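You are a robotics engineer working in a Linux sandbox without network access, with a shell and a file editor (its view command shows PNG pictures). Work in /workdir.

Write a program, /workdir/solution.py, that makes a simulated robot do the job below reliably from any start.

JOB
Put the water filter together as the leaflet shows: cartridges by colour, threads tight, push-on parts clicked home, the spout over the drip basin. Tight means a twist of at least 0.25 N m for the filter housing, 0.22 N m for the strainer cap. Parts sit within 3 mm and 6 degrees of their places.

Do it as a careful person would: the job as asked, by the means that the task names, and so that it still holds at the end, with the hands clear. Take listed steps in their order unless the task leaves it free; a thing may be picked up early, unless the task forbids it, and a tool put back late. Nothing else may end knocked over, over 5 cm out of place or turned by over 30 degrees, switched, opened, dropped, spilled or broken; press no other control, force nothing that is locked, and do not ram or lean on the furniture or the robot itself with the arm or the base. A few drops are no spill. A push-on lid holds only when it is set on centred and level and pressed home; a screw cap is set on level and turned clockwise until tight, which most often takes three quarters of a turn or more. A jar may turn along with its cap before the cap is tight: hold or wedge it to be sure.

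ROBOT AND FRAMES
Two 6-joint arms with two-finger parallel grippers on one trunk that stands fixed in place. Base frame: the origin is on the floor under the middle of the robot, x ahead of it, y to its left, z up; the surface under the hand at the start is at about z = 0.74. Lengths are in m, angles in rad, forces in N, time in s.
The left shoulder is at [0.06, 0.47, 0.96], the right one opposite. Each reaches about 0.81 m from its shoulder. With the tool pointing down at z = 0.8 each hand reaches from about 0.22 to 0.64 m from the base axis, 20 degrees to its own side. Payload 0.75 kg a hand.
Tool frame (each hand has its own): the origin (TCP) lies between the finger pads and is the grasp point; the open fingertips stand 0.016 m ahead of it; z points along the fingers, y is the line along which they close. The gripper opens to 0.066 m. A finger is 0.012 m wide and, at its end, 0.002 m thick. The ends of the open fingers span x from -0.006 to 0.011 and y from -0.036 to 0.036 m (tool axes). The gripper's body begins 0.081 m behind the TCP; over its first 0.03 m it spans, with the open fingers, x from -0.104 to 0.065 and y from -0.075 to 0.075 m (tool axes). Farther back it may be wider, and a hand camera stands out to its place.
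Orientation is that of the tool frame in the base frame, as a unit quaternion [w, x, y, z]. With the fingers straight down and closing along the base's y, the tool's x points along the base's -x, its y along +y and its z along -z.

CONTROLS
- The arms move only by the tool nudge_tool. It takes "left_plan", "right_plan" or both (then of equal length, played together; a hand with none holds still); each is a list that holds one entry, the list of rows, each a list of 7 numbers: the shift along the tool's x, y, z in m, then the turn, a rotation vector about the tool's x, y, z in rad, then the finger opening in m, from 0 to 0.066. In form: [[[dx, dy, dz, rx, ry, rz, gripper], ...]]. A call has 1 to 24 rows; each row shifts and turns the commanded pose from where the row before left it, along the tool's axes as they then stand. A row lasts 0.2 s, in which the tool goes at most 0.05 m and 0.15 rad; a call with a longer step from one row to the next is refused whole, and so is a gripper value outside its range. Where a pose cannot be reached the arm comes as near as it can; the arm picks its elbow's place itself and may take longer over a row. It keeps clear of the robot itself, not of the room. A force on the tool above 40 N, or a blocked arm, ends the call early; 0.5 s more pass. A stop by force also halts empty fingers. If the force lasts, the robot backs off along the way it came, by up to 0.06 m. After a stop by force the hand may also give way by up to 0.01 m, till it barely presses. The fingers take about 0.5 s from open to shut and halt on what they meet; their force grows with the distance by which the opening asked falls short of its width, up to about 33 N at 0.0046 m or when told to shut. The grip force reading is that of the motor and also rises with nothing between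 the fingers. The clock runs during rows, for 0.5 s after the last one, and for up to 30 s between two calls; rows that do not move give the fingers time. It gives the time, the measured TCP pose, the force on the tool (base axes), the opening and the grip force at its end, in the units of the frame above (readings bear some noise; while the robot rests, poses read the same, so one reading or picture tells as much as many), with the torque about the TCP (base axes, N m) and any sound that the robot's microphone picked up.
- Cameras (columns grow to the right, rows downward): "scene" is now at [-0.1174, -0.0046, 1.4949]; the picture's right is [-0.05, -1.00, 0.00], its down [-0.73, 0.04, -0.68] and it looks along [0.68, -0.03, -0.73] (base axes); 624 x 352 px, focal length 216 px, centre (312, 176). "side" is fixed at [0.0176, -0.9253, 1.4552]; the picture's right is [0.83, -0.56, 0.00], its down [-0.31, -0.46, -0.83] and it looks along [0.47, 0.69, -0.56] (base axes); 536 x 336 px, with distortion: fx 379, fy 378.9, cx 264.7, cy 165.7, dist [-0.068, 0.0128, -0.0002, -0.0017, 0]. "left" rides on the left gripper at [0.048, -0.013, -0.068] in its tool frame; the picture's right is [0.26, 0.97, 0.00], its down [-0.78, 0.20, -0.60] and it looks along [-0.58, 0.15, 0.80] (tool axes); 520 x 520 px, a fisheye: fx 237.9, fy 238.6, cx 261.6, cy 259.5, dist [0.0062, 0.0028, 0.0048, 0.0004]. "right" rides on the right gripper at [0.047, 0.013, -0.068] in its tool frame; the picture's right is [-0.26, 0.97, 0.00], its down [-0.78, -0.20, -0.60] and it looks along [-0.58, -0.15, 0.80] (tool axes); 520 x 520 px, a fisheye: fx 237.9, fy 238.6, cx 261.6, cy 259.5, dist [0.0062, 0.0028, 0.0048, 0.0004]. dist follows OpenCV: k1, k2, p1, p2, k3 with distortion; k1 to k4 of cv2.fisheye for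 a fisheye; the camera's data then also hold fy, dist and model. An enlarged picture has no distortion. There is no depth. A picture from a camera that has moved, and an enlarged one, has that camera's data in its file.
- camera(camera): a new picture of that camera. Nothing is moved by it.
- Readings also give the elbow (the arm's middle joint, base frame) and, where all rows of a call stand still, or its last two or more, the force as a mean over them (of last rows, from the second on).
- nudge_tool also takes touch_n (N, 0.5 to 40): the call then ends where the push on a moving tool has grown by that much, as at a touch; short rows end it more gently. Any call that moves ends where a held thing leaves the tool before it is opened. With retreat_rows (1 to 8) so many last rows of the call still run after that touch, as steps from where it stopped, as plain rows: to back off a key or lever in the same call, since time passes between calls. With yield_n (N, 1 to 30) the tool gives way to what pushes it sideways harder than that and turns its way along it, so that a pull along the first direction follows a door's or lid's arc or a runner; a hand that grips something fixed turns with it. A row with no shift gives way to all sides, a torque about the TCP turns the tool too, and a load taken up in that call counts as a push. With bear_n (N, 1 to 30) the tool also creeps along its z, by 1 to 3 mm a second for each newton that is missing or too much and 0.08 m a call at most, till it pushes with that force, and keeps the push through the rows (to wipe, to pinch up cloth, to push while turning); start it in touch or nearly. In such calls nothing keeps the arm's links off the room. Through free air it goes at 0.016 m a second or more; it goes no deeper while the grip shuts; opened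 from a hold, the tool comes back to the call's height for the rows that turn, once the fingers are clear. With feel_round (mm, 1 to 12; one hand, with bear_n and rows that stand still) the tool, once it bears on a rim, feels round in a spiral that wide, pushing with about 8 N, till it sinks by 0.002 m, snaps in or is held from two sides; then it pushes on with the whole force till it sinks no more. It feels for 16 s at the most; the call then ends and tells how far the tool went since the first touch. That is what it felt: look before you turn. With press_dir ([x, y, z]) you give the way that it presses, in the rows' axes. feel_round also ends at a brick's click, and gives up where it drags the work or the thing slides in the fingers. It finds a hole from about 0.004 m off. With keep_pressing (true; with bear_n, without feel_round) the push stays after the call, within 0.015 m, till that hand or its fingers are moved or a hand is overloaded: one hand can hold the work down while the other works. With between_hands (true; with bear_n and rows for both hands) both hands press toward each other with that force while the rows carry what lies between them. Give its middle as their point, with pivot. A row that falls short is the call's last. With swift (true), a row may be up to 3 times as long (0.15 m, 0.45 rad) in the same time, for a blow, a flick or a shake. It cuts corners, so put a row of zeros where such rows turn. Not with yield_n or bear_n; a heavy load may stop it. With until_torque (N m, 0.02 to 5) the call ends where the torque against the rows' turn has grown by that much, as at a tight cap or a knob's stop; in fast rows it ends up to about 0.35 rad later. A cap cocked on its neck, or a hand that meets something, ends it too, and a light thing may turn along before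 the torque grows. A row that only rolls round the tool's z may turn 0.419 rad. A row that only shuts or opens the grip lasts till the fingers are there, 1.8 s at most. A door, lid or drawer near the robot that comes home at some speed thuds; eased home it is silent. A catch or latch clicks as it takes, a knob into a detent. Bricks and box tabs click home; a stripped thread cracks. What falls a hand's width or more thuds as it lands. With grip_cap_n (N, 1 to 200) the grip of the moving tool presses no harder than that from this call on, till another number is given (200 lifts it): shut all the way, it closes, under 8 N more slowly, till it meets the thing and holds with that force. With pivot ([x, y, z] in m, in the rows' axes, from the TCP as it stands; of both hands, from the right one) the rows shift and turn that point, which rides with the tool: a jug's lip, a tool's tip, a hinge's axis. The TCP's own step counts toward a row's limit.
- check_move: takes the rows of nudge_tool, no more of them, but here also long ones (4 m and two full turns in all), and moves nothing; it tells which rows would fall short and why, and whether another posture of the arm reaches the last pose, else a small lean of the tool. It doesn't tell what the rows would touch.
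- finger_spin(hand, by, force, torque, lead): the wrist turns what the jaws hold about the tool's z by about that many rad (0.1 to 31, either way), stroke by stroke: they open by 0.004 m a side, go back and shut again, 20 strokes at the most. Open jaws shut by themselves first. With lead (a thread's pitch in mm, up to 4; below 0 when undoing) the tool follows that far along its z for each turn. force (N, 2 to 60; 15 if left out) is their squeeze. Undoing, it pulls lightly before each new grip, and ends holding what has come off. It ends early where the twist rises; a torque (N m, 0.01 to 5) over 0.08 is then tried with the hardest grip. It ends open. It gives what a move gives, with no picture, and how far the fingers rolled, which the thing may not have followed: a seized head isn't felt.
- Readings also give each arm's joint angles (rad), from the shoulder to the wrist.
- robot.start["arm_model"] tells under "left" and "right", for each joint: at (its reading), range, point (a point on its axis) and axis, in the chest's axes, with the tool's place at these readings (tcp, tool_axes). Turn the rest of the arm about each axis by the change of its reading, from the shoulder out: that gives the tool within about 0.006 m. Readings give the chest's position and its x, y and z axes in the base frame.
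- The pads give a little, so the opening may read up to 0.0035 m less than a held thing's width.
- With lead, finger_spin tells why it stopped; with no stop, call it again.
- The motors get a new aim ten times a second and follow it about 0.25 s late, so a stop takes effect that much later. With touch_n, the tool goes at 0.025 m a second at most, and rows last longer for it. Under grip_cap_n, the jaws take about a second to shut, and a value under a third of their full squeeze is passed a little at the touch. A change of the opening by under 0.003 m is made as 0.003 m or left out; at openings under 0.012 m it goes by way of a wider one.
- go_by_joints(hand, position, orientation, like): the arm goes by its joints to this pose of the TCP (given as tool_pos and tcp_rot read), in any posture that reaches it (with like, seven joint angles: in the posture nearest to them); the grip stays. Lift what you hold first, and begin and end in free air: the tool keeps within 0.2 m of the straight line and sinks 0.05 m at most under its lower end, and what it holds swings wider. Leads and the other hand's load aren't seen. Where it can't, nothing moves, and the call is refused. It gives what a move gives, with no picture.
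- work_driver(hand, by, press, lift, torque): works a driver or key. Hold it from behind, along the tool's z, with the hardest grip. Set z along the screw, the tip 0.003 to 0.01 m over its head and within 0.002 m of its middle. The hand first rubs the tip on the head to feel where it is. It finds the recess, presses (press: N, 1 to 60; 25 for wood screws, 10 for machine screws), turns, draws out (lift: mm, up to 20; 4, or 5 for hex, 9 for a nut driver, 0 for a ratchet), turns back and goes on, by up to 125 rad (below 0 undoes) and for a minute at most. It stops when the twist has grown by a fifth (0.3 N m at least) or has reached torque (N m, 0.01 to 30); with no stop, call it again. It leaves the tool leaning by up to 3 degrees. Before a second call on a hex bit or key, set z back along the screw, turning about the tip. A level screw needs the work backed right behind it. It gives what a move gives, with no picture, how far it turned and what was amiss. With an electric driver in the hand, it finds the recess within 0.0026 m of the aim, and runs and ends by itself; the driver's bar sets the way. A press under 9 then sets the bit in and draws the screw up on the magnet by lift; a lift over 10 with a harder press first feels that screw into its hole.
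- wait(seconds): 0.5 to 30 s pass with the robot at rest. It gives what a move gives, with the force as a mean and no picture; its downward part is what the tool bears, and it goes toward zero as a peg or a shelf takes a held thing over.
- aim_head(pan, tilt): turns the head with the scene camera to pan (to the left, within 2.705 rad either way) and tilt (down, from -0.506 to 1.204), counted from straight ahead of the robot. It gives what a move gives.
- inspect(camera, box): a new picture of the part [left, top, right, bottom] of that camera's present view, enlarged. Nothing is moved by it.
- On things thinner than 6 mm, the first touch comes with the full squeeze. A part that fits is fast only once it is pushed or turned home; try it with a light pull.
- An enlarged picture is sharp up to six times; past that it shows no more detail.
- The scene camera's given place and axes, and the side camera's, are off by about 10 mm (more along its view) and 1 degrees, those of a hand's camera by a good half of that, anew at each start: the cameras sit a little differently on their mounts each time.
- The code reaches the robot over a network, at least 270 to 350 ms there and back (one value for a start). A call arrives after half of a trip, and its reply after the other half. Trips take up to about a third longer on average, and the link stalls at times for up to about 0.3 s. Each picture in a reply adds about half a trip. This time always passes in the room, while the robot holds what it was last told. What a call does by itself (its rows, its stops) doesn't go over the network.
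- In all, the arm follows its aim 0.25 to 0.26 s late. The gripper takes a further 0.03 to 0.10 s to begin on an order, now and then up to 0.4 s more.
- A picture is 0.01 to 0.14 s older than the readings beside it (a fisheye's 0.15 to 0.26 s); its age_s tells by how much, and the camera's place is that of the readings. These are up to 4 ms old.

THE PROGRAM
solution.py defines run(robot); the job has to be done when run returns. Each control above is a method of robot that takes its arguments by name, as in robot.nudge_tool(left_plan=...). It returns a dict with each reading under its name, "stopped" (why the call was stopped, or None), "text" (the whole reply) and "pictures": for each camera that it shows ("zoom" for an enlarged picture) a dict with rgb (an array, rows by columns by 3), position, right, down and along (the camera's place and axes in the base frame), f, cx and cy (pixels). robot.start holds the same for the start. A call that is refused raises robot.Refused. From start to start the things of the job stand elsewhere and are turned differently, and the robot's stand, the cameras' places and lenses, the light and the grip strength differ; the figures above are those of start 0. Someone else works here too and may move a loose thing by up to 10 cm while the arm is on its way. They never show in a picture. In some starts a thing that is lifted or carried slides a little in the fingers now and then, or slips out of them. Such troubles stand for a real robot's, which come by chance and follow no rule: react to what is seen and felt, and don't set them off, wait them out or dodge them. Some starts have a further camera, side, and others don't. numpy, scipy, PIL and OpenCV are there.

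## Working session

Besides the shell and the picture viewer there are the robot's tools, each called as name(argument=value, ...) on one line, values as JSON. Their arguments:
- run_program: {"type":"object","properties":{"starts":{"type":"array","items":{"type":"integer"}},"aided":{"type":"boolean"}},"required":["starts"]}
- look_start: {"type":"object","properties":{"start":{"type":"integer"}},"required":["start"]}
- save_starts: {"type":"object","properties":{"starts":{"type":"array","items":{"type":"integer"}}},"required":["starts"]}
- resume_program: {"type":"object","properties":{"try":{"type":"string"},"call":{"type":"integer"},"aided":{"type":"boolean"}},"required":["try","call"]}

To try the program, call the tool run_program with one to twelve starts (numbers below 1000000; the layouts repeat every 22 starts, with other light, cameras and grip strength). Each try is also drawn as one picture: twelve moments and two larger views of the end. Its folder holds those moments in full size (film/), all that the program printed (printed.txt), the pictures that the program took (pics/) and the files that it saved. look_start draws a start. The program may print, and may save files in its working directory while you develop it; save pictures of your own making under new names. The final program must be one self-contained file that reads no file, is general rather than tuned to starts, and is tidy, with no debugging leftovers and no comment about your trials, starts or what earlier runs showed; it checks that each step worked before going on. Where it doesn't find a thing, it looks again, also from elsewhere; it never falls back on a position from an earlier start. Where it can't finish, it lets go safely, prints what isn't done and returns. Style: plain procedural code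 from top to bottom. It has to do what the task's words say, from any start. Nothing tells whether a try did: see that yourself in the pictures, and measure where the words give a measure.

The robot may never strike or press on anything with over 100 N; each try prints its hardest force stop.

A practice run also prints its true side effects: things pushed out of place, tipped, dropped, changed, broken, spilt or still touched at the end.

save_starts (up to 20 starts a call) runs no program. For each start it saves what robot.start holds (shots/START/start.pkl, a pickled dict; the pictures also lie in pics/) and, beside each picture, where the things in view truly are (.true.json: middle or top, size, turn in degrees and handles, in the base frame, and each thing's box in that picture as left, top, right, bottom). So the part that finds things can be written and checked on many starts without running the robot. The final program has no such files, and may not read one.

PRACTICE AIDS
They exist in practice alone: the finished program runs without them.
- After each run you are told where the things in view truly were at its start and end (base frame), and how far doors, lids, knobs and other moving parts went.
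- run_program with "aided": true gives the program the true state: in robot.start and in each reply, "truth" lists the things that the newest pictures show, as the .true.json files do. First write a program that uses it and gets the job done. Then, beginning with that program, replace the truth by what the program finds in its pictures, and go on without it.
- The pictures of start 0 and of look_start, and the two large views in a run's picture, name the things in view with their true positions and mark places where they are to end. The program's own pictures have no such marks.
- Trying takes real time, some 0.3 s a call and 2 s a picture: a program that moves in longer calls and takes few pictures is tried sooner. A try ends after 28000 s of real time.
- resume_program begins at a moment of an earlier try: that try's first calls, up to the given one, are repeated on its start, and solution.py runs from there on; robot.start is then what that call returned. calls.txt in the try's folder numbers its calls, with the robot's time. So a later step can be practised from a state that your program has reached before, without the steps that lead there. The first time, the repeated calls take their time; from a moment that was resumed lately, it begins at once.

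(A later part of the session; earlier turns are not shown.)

```bash
cd /workdir; cat exp/devlog.py exp/trace.py exp/e6.py tools/build.py tools/dev.py tools/truthparts.py tools/plantest.py tools/findtest.py
```

```text
# ---- development only: logging
import pickle, time, os
np.set_printoptions(precision=4, suppress=True, linewidth=220)
CALLS = []
LOG = open('log.txt', 'w', buffering=1)
FITLOG = open('fitlog.txt', 'w', buffering=1)
def say(*a): print(*a, file=LOG)
class Logged:
    def __init__(self, robot):
        self.robot, self.start, self.Refused, self.n, self.clock = robot, robot.start, robot.Refused, 0, 0
        self.truth = robot.start.get('truth')
    def __getattr__(self, name):
        f = getattr(self.robot, name)
        def call(**kw):
            r = f(**kw); self.n += 1
            if r.get('truth') is not None: self.truth = r['truth']
            if 'clock' in r: self.clock = r['clock']
            CALLS.append(dict(n=self.n, name=name, kw=kw, reply={k: v for k, v in r.items() if k != 'pictures'}, aim={h: ARMS[h].get('aim') for h in ARMS}, way={h: ARMS[h]['way'].copy() for h in ARMS}))
            if r.get('stopped') or r.get('heard') or 'out of reach' in r.get('text', ''):
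                say('   [%d]' % self.n, name, 'stopped=%s' % str(r.get('stopped'))[:110] if r.get('stopped') else '', 'heard=%s' % r.get('heard') if r.get('heard') else '', 'OUT OF REACH' if 'out of reach' in r.get('text', '') else '')
            return r
        return call
def dump(name='calls.pkl', what=None):
    pickle.dump(CALLS if what is None else what, open(name, 'wb'))
def overlay(view, solids, others=(), scale=1, gain=1.3, img=None, col=(0, 255, 0)):
    im = cv2.resize(np.uint8(np.clip(view['image'] * gain, 0, 255)), None, fx=scale, fy=scale, interpolation=cv2.INTER_CUBIC) if img is None else img
    e = visible_edges(view, solids, list(others))
    for p in e['pixels']:
        q = (p + 0.5) * scale - 0.5
        cv2.circle(im, (int(round(q[0] * 16)), int(round(q[1] * 16))), 12, col, -1, cv2.LINE_AA, 4)
    return im
FITS = []
_fit = fit
def fit(views, solids, others, centre, freedom, reach=12, rounds=3):
    r = _fit(views, solids, others, centre, freedom, reach, rounds)
    if DEV.get('fits'):
        n = DEV['robot'].n; k = len(FITS)
        FITS.append(dict(n=n, views=[dict(v, image=np.uint8(v['image'] + 0.5), fits=None) for v in views], solids=solids, others=others, centre=centre, freedom=freedom, reach=reach, result=r))
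        print('fit %d call %d: %d solids share %.2f n %.0f' % (k, n, len(solids), r[1], r[2]), 'move', mm(apply(r[0], centre) - centre), np.round(turn_vector(r[0][:3, :3]) / DEG, 1), file=FITLOG)
    return r
DEV = {}
def mm(v): return np.round(np.asarray(v) * 1e3, 1)
def checkpoint(robot, tag):
    dump('ck_%d.pkl' % robot.n, (ARMS, ROOM, robot.n, DEV.get('shift'), HEARD))
def restore(robot, path):
    arms, room, robot.n, DEV['shift'], heard = pickle.load(open(path, 'rb')); ARMS.update(arms); ROOM.update(room); HEARD.update(heard)
def finish():
    dump(); dump('fits.pkl', FITS)
NAMES={'seal ring':'ring','sediment cartridge':'sediment','carbon cartridge':'carbon','membrane cartridge':'membrane','gauze strainer':'gauze','drip basin':'basin','drip grid':'grid','filter housing':'housing','strainer cap':'cap','inlet elbow':'elbow','tap knob':'knob','swan-neck spout':'spout'}
def truth_parts(things,shift=np.zeros(3)):
    out=[]
    for t in things:
        if t['name'] not in NAMES: continue
        k=NAMES[t['name']]; y=t['yaw']*DEG; R=rot_z(y)@rot_y(t['tilt']*DEG); p=np.array(t['centre'],float)
        if k=='elbow' and t['tilt']>45: R=rot_z(y-np.pi/2)@rot_y(t['tilt']*DEG)@rot_z(-np.pi/2)
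        if k=='elbow': p=p-R@[0.0048,0,0]
        if k=='spout': R=rot_z(y-np.pi/2)@rot_y(t['tilt']*DEG); p=p-R@[0.0395,0,0.081]
        out.append(dict(kind=k,T=pose(p+shift,R),done=False))
    return out
def truth_room(things,shift=np.zeros(3)):
    parts=ROOM['parts']=truth_parts(things,shift)
    rings=sorted([p['T'][:3,3] for p in parts if p['kind']=='ring'],key=lambda p:p[1])
    ROOM['board']=pose([*rings[1][:2],TABLE_TOP],rot_z(heading(rings[2]-rings[0])-np.pi/2))
    T=[p['T'] for p in parts if p['kind']=='spout'][0]
    ROOM['block']=pose([*T[:2,3],TABLE_TOP],levelled(T)[:3,:3])
    ROOM['fixtures']=moved(ROOM['board'],BOARD)+moved(ROOM['block'],BLOCK)
def assign(part,job):
    kind,place,height,yaw,sink=job
    part.update(seat=pose([*place,height],rot_z(yaw*DEG)),sink=sink)
def true_of(robot, kind, T):
    c = [p['T'] for p in truth_parts(robot.truth, DEV['shift']) if p['kind'] == kind]
    return min(c, key=lambda X: np.linalg.norm(X[:3, 3] - T[:3, 3])) if c else None
def tell(robot, tag, kind, T):
    X = true_of(robot, kind, T); B = inv(ROOM['base'])
    tilt = lambda T: np.round((B @ T)[:2, 2] / DEG, 1)
    say('   %-10s est' % tag, mm((B @ T)[:3, 3]), tilt(T), 'true', *((mm((B @ X)[:3, 3]), 'tilt %.0f' % (np.arccos(X[2, 2]) / DEG), 'yaw %.0f' % (heading((B @ X)[:3, 0]) / DEG), 'diff', mm(T[:3, 3] - X[:3, 3])) if X is not None else ('unseen',)))
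def state(robot, hand, tag):
    arm = ARMS[hand]; T = inv(ROOM['base']) @ tool(hand) @ (arm['grip'] if arm['holds'] is not None else np.eye(4))
    say('   %-10s [%d] at' % (tag, robot.n), mm(T[:3, 3]), np.round(T[:2, 2] / DEG, 1), 'gap %.1f' % (arm['gap'] * 1e3), 'F', arm['wrench'][:3], 'M', arm['wrench'][3:])
def begin(robot):
    meet_arms(robot)
    for h in ARMS:
        follow(robot, h, joint_line(h, ARMS[h]['angles'], rest_angles(h)), rest=0); settle_aim(robot, h, rest_angles(h))
    say('base', find_base(robot), ROOM['base'][:3, 3], heading(ROOM['base'][:3, 0]) / DEG)
    things = robot.truth
    for h in ARMS:
        ok = learn_arm(robot, h); arm = ARMS[h]
        say(h, ok, len(arm['sightings']), 'rms', np.round(learn_faults(h).std(0), 1), 'off', np.round(arm['faults'][:6] / DEG, 1), 'stand', mm(arm['faults'][12:15]))
        park(robot, h)
    DEV['shift'] = (ARMS['left']['faults'][12:15] + ARMS['right']['faults'][12:15]) / 2 * [1, 1, 0]
    truth_room(things, DEV['shift']); say('parts', len(ROOM['parts']))
    checkpoint(robot, 'calibrated')
# ---- development only: tracing of the steps
import traceback
def tru(kind, T):
    robot = DEV['robot']
    if not robot.truth or T is None: return ''
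    c = [t for t in robot.truth if NAMES.get(t['name']) == kind]
    if not c: return 'true?'
    t = min(c, key=lambda t: np.linalg.norm(np.array(t['centre']) - T[:3, 3]))
    return 'true %d %d %d t%d y%d' % (*np.round(np.array(t['centre']) * 1e3), t['tilt'], t['yaw'])
def fm(v, k=1e3): return '(' + ' '.join('%.1f' % x for x in np.ravel(v) * k) + ')'
def traced(name):
    def deco(after):
        f = globals()[name]
        def g(*a, **kw):
            t0 = time.process_time(); r = f(*a, **kw); DEV['dt'] = time.process_time() - t0
            try: line = after(r, *a, **kw)
            except Exception: line = traceback.format_exc()
            if line is not None: say('[%d %ds] %s %s' % (DEV['robot'].n, DEV['robot'].clock, name, line))
            return r
        globals()[name] = g
    return deco
def ori(hand, T): return '%d/%d' % (np.arccos(-T[2, 2]) / DEG, wrap(heading(T[:3, 2]) - heading(T[:3, 3] - shoulder(hand))) / DEG)
@traced('plan_grip')
def _(r, part): return part['kind'] + ' ' + fm(part['T'][:3, 3]) + (' NONE' if r is None else ' %s w%d %s via %s' % (r[0], r[2] * 1e3, ori(r[0], r[1]), None if r[3] is None else fm(r[3][:2, 3])))
@traced('locate')
def _(r, robot, hand, part): return None if r else 'FAILED'
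@traced('take')
def _(r, robot, hand, part, at, width): return '%s gap %.1f %s' % (r, ARMS[hand]['gap'] * 1e3, tru(part['kind'], at))
_see_grip = see_grip
def see_grip(hand, views):
    g = ARMS[hand]['grip']; r = _see_grip(hand, views); d = difference(ARMS[hand]['grip'], g)
    DEV['grip'] = '%s%s%s' % ('' if r else 'UNSEEN', fm(d[:3]), fm(d[3:], 1 / DEG) if np.linalg.norm(d[3:]) > 1.5 * DEG else '')
    if not r or np.linalg.norm(d[:3]) > 0.002 or np.linalg.norm(d[3:]) > 3 * DEG: say('   see_grip', DEV['grip'])
    return r
@traced('line_up')
def _(r, robot, hand, seat, height): return 'NONE' if r is None else '%s seen %s' % (ori(hand, tool(hand)), fm(r[:3, 3] - seat[:3, 3]))
_correct = correct
def correct(robot, hand, goal, point, within):
    r = _correct(robot, hand, goal, point, within)
    if 'lower' in DEV and r:
        e = difference(tool(hand) @ pose(point), goal @ pose(point)); DEV['lower'].append('%.0f:%.1f' % (height_over(hand, DEV['T']) * 1e3, np.hypot(*e[:2]) * 1e3))
    return r
_lower = lower
def lower(robot, hand, T, sink):
    DEV.update(lower=[], T=T); kind = ARMS[hand]['holds']['kind']; h = _lower(robot, hand, T, sink)
    say('[%d] lower' % robot.n, '%.1f of %.0f' % (h * 1e3, sink * 1e3), ' '.join(DEV.pop('lower')), 'Fz %.0f' % ARMS[hand]['wrench'][2], tru(kind, T)); return h
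@traced('seated')
def _(r, robot, hand, part): return '%s %s %s' % (r, None if part['T'] is None else fm((part['T'] - seat_of(part))[:3, 3]) + ' turn %.1f' % (turn_left(part) / DEG), tru(part['kind'], seat_of(part)))
@traced('widest_swing')
def _(r, part, angle): return 'NONE' if r is None else '%s w%d n%d %s..%s %.1fs' % (r[0], r[1] * 1e3, len(r[2]) - 1, ori(r[0], r[2][0]), ori(r[0], r[2][-1]), DEV['dt'])
@traced('pressing_pose')
def _(r, part): return 'NONE' if r is None else r[0] + ' ' + ori(r[0], r[1])
@traced('push')
def _(r, robot, hand, point, force):
    c = CALLS[-2]['reply']; return '%d F %s moved %s clicks %d' % (force, fm(c[hand + '_ft_force'], 1), fm(np.array(c[hand + '_tool_pos']) - CALLS[-3]['reply'][hand + '_tool_pos']), HEARD['clicks'])
@traced('screw_tight')
def _(r, robot, part):
    ms = [c['reply'][[k for k in c['kw'] if 'plan' in k][0][:-5] + '_torque'][2] for c in CALLS[DEV.get('screwed', 0):] if 'until_torque' in c['kw']]; DEV['screwed'] = len(CALLS)
    return '%s Mz %s %s' % (r, ' '.join('%d' % (m * 100) for m in ms), tru(part['kind'], seat_of(part)))
@traced('press_home')
def _(r, robot, part, clicks): return '%s %s' % (r, tru(part['kind'], seat_of(part)))
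@traced('put_down')
def _(r, robot, hand, places): return None
@traced('mount_part')
def _(r, robot, part): checkpoint(robot, 'after ' + part['kind']); return '%s %s =====' % (part['kind'], r)
def find_again(robot, part):
    say('find again'); park(robot, 'left'); park(robot, 'right'); robot.camera(camera='scene')
    c = [p['T'] for p in truth_parts(robot.truth, DEV['shift']) if p['kind'] == part['kind']]
    if not c or DEV.setdefault('again', [0]).count(id(part)) > 1: return False
    DEV['again'].append(id(part)); part['T'] = min(c, key=lambda T: np.linalg.norm((T - part['last'])[:3, 3])); return True
def run(robot):
    robot = DEV['robot'] = Logged(robot)
    try:
        begin(robot); DEV['fits'] = True
        y = ROOM['board'][:2, 3] - DEV['shift'][:2]
        lay = min(LAY, key=lambda k: np.linalg.norm(LAY[k] - y))
        for j in {0: [0, 2, 13, 14, 15], 1: [9, 10, 11], 2: [1, 4, 6], 3: [13, 14, 0, 3, 11, 15], 8: [2, 5, 11, 15, 13]}[lay]:
            c = [p for p in ROOM['parts'] if p['kind'] == ORDER[j][0] and not p['done']]
            if not c: continue
            part = c[0]; assign(part, ORDER[j])
            if part['kind'] == 'grid': part['seat'] = inv(ROOM['base']) @ [p for p in ROOM['parts'] if p['kind'] == 'basin'][0]['T'] @ pose([0, 0, 0.0115])
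            mount_part(robot, part); part['done'] = True
            if j in (3, 4, 5): press_home(robot, part, HEARD['clicks'])
    except Exception:
        say(traceback.format_exc())
    finally:
        finish()
LAY={k:np.array(v) for k,v in {0: [0.362, -0.344], 1: [0.46, -0.386], 2: [0.475, -0.438], 3: [0.43, -0.346], 8: [0.406, -0.381]}.items()}
import glob,sys
s=''.join(open(f).read().rstrip()+'\n\n\n' for f in sorted(glob.glob('/workdir/src/*.py'))+sys.argv[1:]).rstrip()+'\n'
compile(s,'solution','exec'); open('/workdir/solution.py','w').write(s); print(len(s.splitlines()),'lines')
import glob,pickle,sys,os,json
_src=''.join(open(f).read()+'\n' for f in sorted(glob.glob('/workdir/src/*.py')))
exec(compile(_src,'built','exec'),globals())
np.set_printoptions(precision=4,suppress=True,linewidth=200)
def load_pic(path):
    path=path.replace('.png','').replace('.json','')
    p=json.load(open(path+'.json'))
    for k in('position','right','down','along'): p[k]=np.array(p[k])
    p['rgb']=cv2.imread(path+'.png')[:,:,::-1].copy()
    return p
def overlay(view,solids,others=(),scale=2,gain=1.3,crop=False,img=None,col=(0,255,0)):
    im=cv2.resize(np.uint8(np.clip(view['image']*gain,0,255)),None,fx=scale,fy=scale,interpolation=cv2.INTER_CUBIC) if img is None else img
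    e=visible_edges(view,solids,list(others))
    for p,s in zip(e['pixels'],e['step']):
        q=(p+0.5)*scale-0.5
        cv2.circle(im,(int(round(q[0]*16)),int(round(q[1]*16))),12,col if not np.isnan(s[0]) else (255,0,255),-1,cv2.LINE_AA,4)
    if crop and len(e['pixels']):
        lo=np.maximum((e['pixels'].min(0)-15)*scale,0).astype(int); hi=((e['pixels'].max(0)+15)*scale).astype(int)
        im=im[lo[1]:hi[1],lo[0]:hi[0]]
    return im
def sheet(ims,out,cols=3,size=None):
    if size: ims=[cv2.resize(i,None,fx=size/max(i.shape[:2]),fy=size/max(i.shape[:2]),interpolation=cv2.INTER_AREA) for i in ims]
    h=max(i.shape[0] for i in ims); w=max(i.shape[1] for i in ims); rows=(len(ims)+cols-1)//cols
    W=np.zeros((h*rows,w*cols,3),np.uint8)
    for k,i in enumerate(ims): W[(k//cols)*h:(k//cols)*h+i.shape[0],(k%cols)*w:(k%cols)*w+i.shape[1]]=i
    cv2.imwrite(out,W[:,:,::-1])
NAMES={'seal ring':'ring','sediment cartridge':'sediment','carbon cartridge':'carbon','membrane cartridge':'membrane','gauze strainer':'gauze','drip basin':'basin','drip grid':'grid','filter housing':'housing','strainer cap':'cap','inlet elbow':'elbow','tap knob':'knob','swan-neck spout':'spout'}
def truth_parts(things,shift=np.zeros(3)):
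    out=[]
    for t in things:
        if t['name'] not in NAMES: continue
        k=NAMES[t['name']]; y=t['yaw']*DEG; R=rot_z(y)@rot_y(t['tilt']*DEG); p=np.array(t['centre'],float)
        if k=='elbow' and t['tilt']>45: R=rot_z(y-np.pi/2)@rot_y(t['tilt']*DEG)@rot_z(-np.pi/2)
        if k=='elbow': p=p-R@[0.0048,0,0]
        if k=='spout': R=rot_z(y-np.pi/2)@rot_y(t['tilt']*DEG); p=p-R@[0.0395,0,0.081]
        out.append(dict(kind=k,T=pose(p+shift,R),done=False))
    return out
def truth_room(things,shift=np.zeros(3)):
    parts=ROOM['parts']=truth_parts(things,shift)
    rings=sorted([p['T'][:3,3] for p in parts if p['kind']=='ring'],key=lambda p:p[1])
    ROOM['board']=pose([*rings[1][:2],TABLE_TOP],rot_z(heading(rings[2]-rings[0])-np.pi/2))
    T=[p['T'] for p in parts if p['kind']=='spout'][0]
    ROOM['block']=pose([*T[:2,3],TABLE_TOP],levelled(T)[:3,:3])
    ROOM['fixtures']=moved(ROOM['board'],BOARD)+moved(ROOM['block'],BLOCK)
def assign(part,job):
    kind,place,height,yaw,sink=job
    part.update(seat=pose([*place,height],rot_z(yaw*DEG)),sink=sink)
exec(open('/workdir/tools/dev.py').read()); exec(open('/workdir/tools/truthparts.py').read())
sys.path.insert(0,'tools'); from truthtab import things
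import time
for h in SIDE: ARMS[h]=dict(faults=FAULT_USUAL,holds=None)
bases=pickle.load(open('/workdir/view/bases.pkl','rb'))
d=lambda hand,T:'%d/%d'%(np.arccos(-T[2,2])/DEG,wrap(heading(T[:3,2])-heading(T[:3,3]-shoulder(hand)))/DEG)+('' if T[2,0]<0.01 else '^')
for s in map(int,sys.argv[2:]):
    truth_room(things(s)); ROOM['base']=bases[s]; print('--- layout',s,ROOM['base'][:2,3],len(ROOM['parts']),flush=True)
    for job in ORDER:
        c=[p for p in ROOM['parts'] if p['kind']==job[0] and not p['done']]
        if not c: print('missing',job[0]); continue
        part=c[0]; assign(part,job); line=job[0].ljust(9)+'%.2f,%.2f'%tuple(part['T'][:2,3]); t0=time.time(); worst=0
        for k in range(4):
            plan=plan_grip(part)
            if plan is None: line+=' NO PLAN'; worst=99; break
            hand,T,w,place=plan; c1=tool_costs(hand,T[None],w,surroundings(part),LIFT)[0]
            ARMS[hand].update(holds=part,grip=inv(T)@part['T'],width=w); rise=headroom(part) if place is None else LIFT
            goal=best_pose(hand,seatings(part) if place is None else [(place,0)],rise); T2=goal@inv(ARMS[hand]['grip']); c2=tool_costs(hand,T2[None],w,surroundings(),rise)[0]; ARMS[hand]['holds']=None
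            line+=' | %s w%d %s (%.1f) > %s (%.1f)'%(hand[0],w*1e3,d(hand,T),c1,d(hand,T2),c2)+('' if place is None else ' @%.2f,%.2f'%tuple(place[:2,3])); worst=max(worst,c1,c2)
            part['T']=goal
            if place is None: break
        if worst==99: part['T']=seat_of(part)
        while len(spins(job[0]))==1 and abs(turn_left(part))>0.04:
            p=widest_swing(part,turn_left(part)); line+=' swivel %d:'%(turn_left(part)/DEG)+('NONE' if p is None else '%d %s'%(len(p[2])-1,d(p[0],p[2][0])))
            if p is None: worst=99; break
            part['T']=p[2][-1]@inv(p[2][0])@part['T']
        part['T']=seat_of(part); part['done']=True
        if job[0] in PITCH:
            p=widest_swing(part,-144*DEG); line+=' swing '+('NONE' if p is None else '%s %d %s'%(p[0][0],8*(len(p[2])-1),d(p[0],p[2][0]))); worst=max(worst,99*(p is None or len(p[2])<6))
        if job[0] in CLICKED:
            p=pressing_pose(part); line+=' press '+('NONE' if p is None else p[0][0]+' '+d(p[0],p[1])); worst=max(worst,99*(p is None))
        if worst>float(sys.argv[1]): print(line,' %.0fs'%(time.time()-t0),flush=True)
exec(open('/workdir/tools/dev.py').read()); exec(open('/workdir/tools/truthparts.py').read())
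sys.path.insert(0,'tools'); from truthtab import things
import time
_fit=fit; _cm=colour_match; _ver=verify; INFO={}
def fit(*a):
    r=_fit(*a); INFO['fit']=r[1:3]; return r
def colour_match(*a):
    r=INFO['cm']=_cm(*a); return r
def verify(*a):
    r=_ver(*a); INFO[r[0]]='%.2f(s%.2f n%d m%.2f t%.2f)'%(r[0],*INFO['fit'],*INFO['cm']); return r
_fp=find_part
def find_part(view,part,others):
    r=_fp(view,part,others); part.setdefault('scores',[]).append(round(float(r[0]),2)); part['info']=INFO.get(r[0]); return r
_spot=spot
def spot(view,solids,ways,others,step=0.004):
    r=_spot(view,solids,ways,others,step)
    if not ROOM['parts']: print(' fx %s'%INFO.get(r[0]),end='')
    return r
for a in sys.argv[1:]:
    s=int(a.split('_')[1]); K=pickle.load(open('runs/%s/keep.pkl'%a.replace('_','_start'),'rb')); t0=time.time()
    up=(PLATE_TOP-K['base'][2,3])*UP
    tiles=[dict(t,T=shifted(t['T'],up),image=np.float32(t['image'])) for t in K['tiles']]
    view=classify(mosaic(tiles) if len(tiles)>1 else tiles[0]); ROOM.update(base=shifted(K['base'],up),parts=[],fixtures=[]); print('==',a,s%22,end='')
    find_fixtures(view); t1=time.time()
    ROOM['parts']=[dict(kind=j[0],T=None,last=None,done=False) for j in ORDER]; find_parts(view,ROOM['parts'])
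    print('  %.0fs %.0fs'%(t1-t0,time.time()-t1)); tr=truth_parts(things(s%22)); rows=[]
    for p in ROOM['parts']:
        if p['T'] is None: rows.append((p,None)); continue
        X=min([q['T'] for q in tr if q['kind']==p['kind']],key=lambda X:np.linalg.norm((X-p['T'])[:3,3])); rows.append((p,X))
    off=np.median([(p['T']-X)[:3,3] for p,X in rows if X is not None],0); line=''
    for p,X in rows:
        if X is None: line+=' %s%s MISSING;'%(p['kind'],p['info']); continue
        e=np.linalg.norm((p['T']-X)[:3,3]-off); an=angle_between(p['T'][:3,2],X[:3,2])/DEG
        if e>0.018 or an>10 or p['scores'][-1]<0.7: line+=' %s%s %dmm %ddeg%s;'%(p['kind'],p['info'],e*1e3,an,np.round(p['T'][:3,3],2) if e>0.03 else '')
    print(line,flush=True)
    im=overlay(view,ROOM['fixtures']+[x for p in ROOM['parts'] if p['T'] is not None for x in shape_of(p)],TABLE,scale=1)
    cv2.imwrite('view/find_%d.png'%s,cv2.resize(im,None,fx=min(1,1600/im.shape[1]),fy=min(1,1600/im.shape[1]),interpolation=cv2.INTER_AREA)[:,:,::-1])
```

```bash
cd /workdir; df -h . | tail -1; du -sh runs; ls runs | tr '\n' ' '; ls runs/016_start0 runs/016_start0/pics | head -40 | tr '\n' ' '; cat tools/showfit.py tools/calls.py tools/truthtab.py; nproc; free -g | head -2
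```

```text
/dev/vda        252G  7.4G   74G  10% /
5.7G	runs
003_start0 004_start1 004_start2 005_start0 006_start0 006_start1 007_start0 007_start1 007_start8 008_start0 009_start0 010_start44 010_start45 010_start46 010_start47 010_start48 010_start49 010_start50 010_start51 010_start52 010_start53 010_start54 011_start50 012_start0 012_start1 012_start2 012_start3 012_start8 013_start0 013_start1 013_start2 013_start3 013_start8 014_start0 014_start1 014_start2 014_start3 014_start8 015_start0 016_start0 016_start1 016_start2 016_start3 016_start8 017_start0 018_start0 019_start0 runs/016_start0: calls.pkl calls.txt ck_107.pkl ck_149.pkl ck_179.pkl ck_237.pkl ck_380.pkl ck_45.pkl film film.png fitlog.txt fits.pkl log.txt pics printed.txt solution.py  runs/016_start0/pics: 000_left.json 000_left.png 000_right.json 000_right.png 000_scene.json 000_scene.png 000_side.json 000_side.png 008_scene.json 008_scene.png 009_zoom.json 009_zoom.png 013_left.json 013_left.png 015_left.json 015_left.png 018_left.json 018_left.png 020_left.json 020_left.png 023_left.json exec(open('/workdir/tools/dev.py').read())
# showfit.py size cols run:k[:viewindex][c] ...   (c = crop)
ims=[]; cache={}
for a in sys.argv[3:]:
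    crop=a.endswith('c'); a=a.rstrip('c').split(':'); 
    if a[0] not in cache: cache={a[0]:pickle.load(open(f'/workdir/runs/{a[0].replace("_","_start")}/fits.pkl','rb'))}
    F=cache[a[0]][int(a[1])]; v=F['views'][int(a[2]) if len(a)>2 else -1]; v=dict(v,image=np.float32(v['image']))
    S=int(sys.argv[1]); sol=moved(F['result'][0],F['solids']); sc=S/520
    if crop:
        e=visible_edges(v,sol,F['others'])['pixels']
        if len(e): sc=min(4,S/(np.ptp(e,axis=0).max()+30))
    im=overlay(v,sol,F['others'],scale=sc,crop=crop)[::-1,::-1].copy()
    cv2.putText(im,'%s:%s %.2f'%(a[0],a[1],F['result'][1]),(3,14),0,0.45,(255,255,0),1,cv2.LINE_AA); ims.append(im)
sheet(ims,'/workdir/view/a.png',int(sys.argv[2]))
exec(open('/workdir/tools/dev.py').read())
def table(path):
    C=pickle.load(open(path+'/calls.pkl','rb')); out=[]
    for h in SIDE: ARMS[h]={}
    for i,c in enumerate(C):
        if c['name']!='nudge_tool': continue
        h='left' if 'left_plan' in c['kw'] else 'right'
        if i+1>=len(C): break
        aim=C[i+1]['aim'][h]
        if (aim==c['aim'][h]).all() and len(c['kw'][h+'_plan'][0])==24: continue
        note_readings(c['reply']); a=ARMS[h]
        out.append(dict(n=c['n'],h=h,q=a['angles'].copy(),aim=aim,way=c['way'][h],w=a['wrench'].copy(),rows=len(c['kw'][h+'_plan'][0]),load=loads(h,a['angles']),clock=c['reply']['clock']))
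    return out
import json,glob,sys
def things(s):
    out={}
    for c in ['scene','left','right','side']:
        try: d=json.load(open(f'/workdir/shots/{s}/pics/000_{c}.true.json'))
        except Exception: continue
        for t in d['things']:
            out[(t['name'],tuple(t['centre']))]=t
    return list(out.values())
if __name__=='__main__':
    for s in map(int,sys.argv[1:]):
        print('---',s)
        for t in sorted(things(s),key=lambda t:t['name']):
            print('  %-20s'%t['name'],t['centre'],t['size'],t['yaw'],t['tilt'],t['foot_top_z'], {k:v for k,v in t.items() if k not in('name','centre','size','yaw','tilt','foot_top_z','box')} or '')
2
               total        used        free      shared  buff/cache   available
Mem:               3           0           3           0           0           3
```

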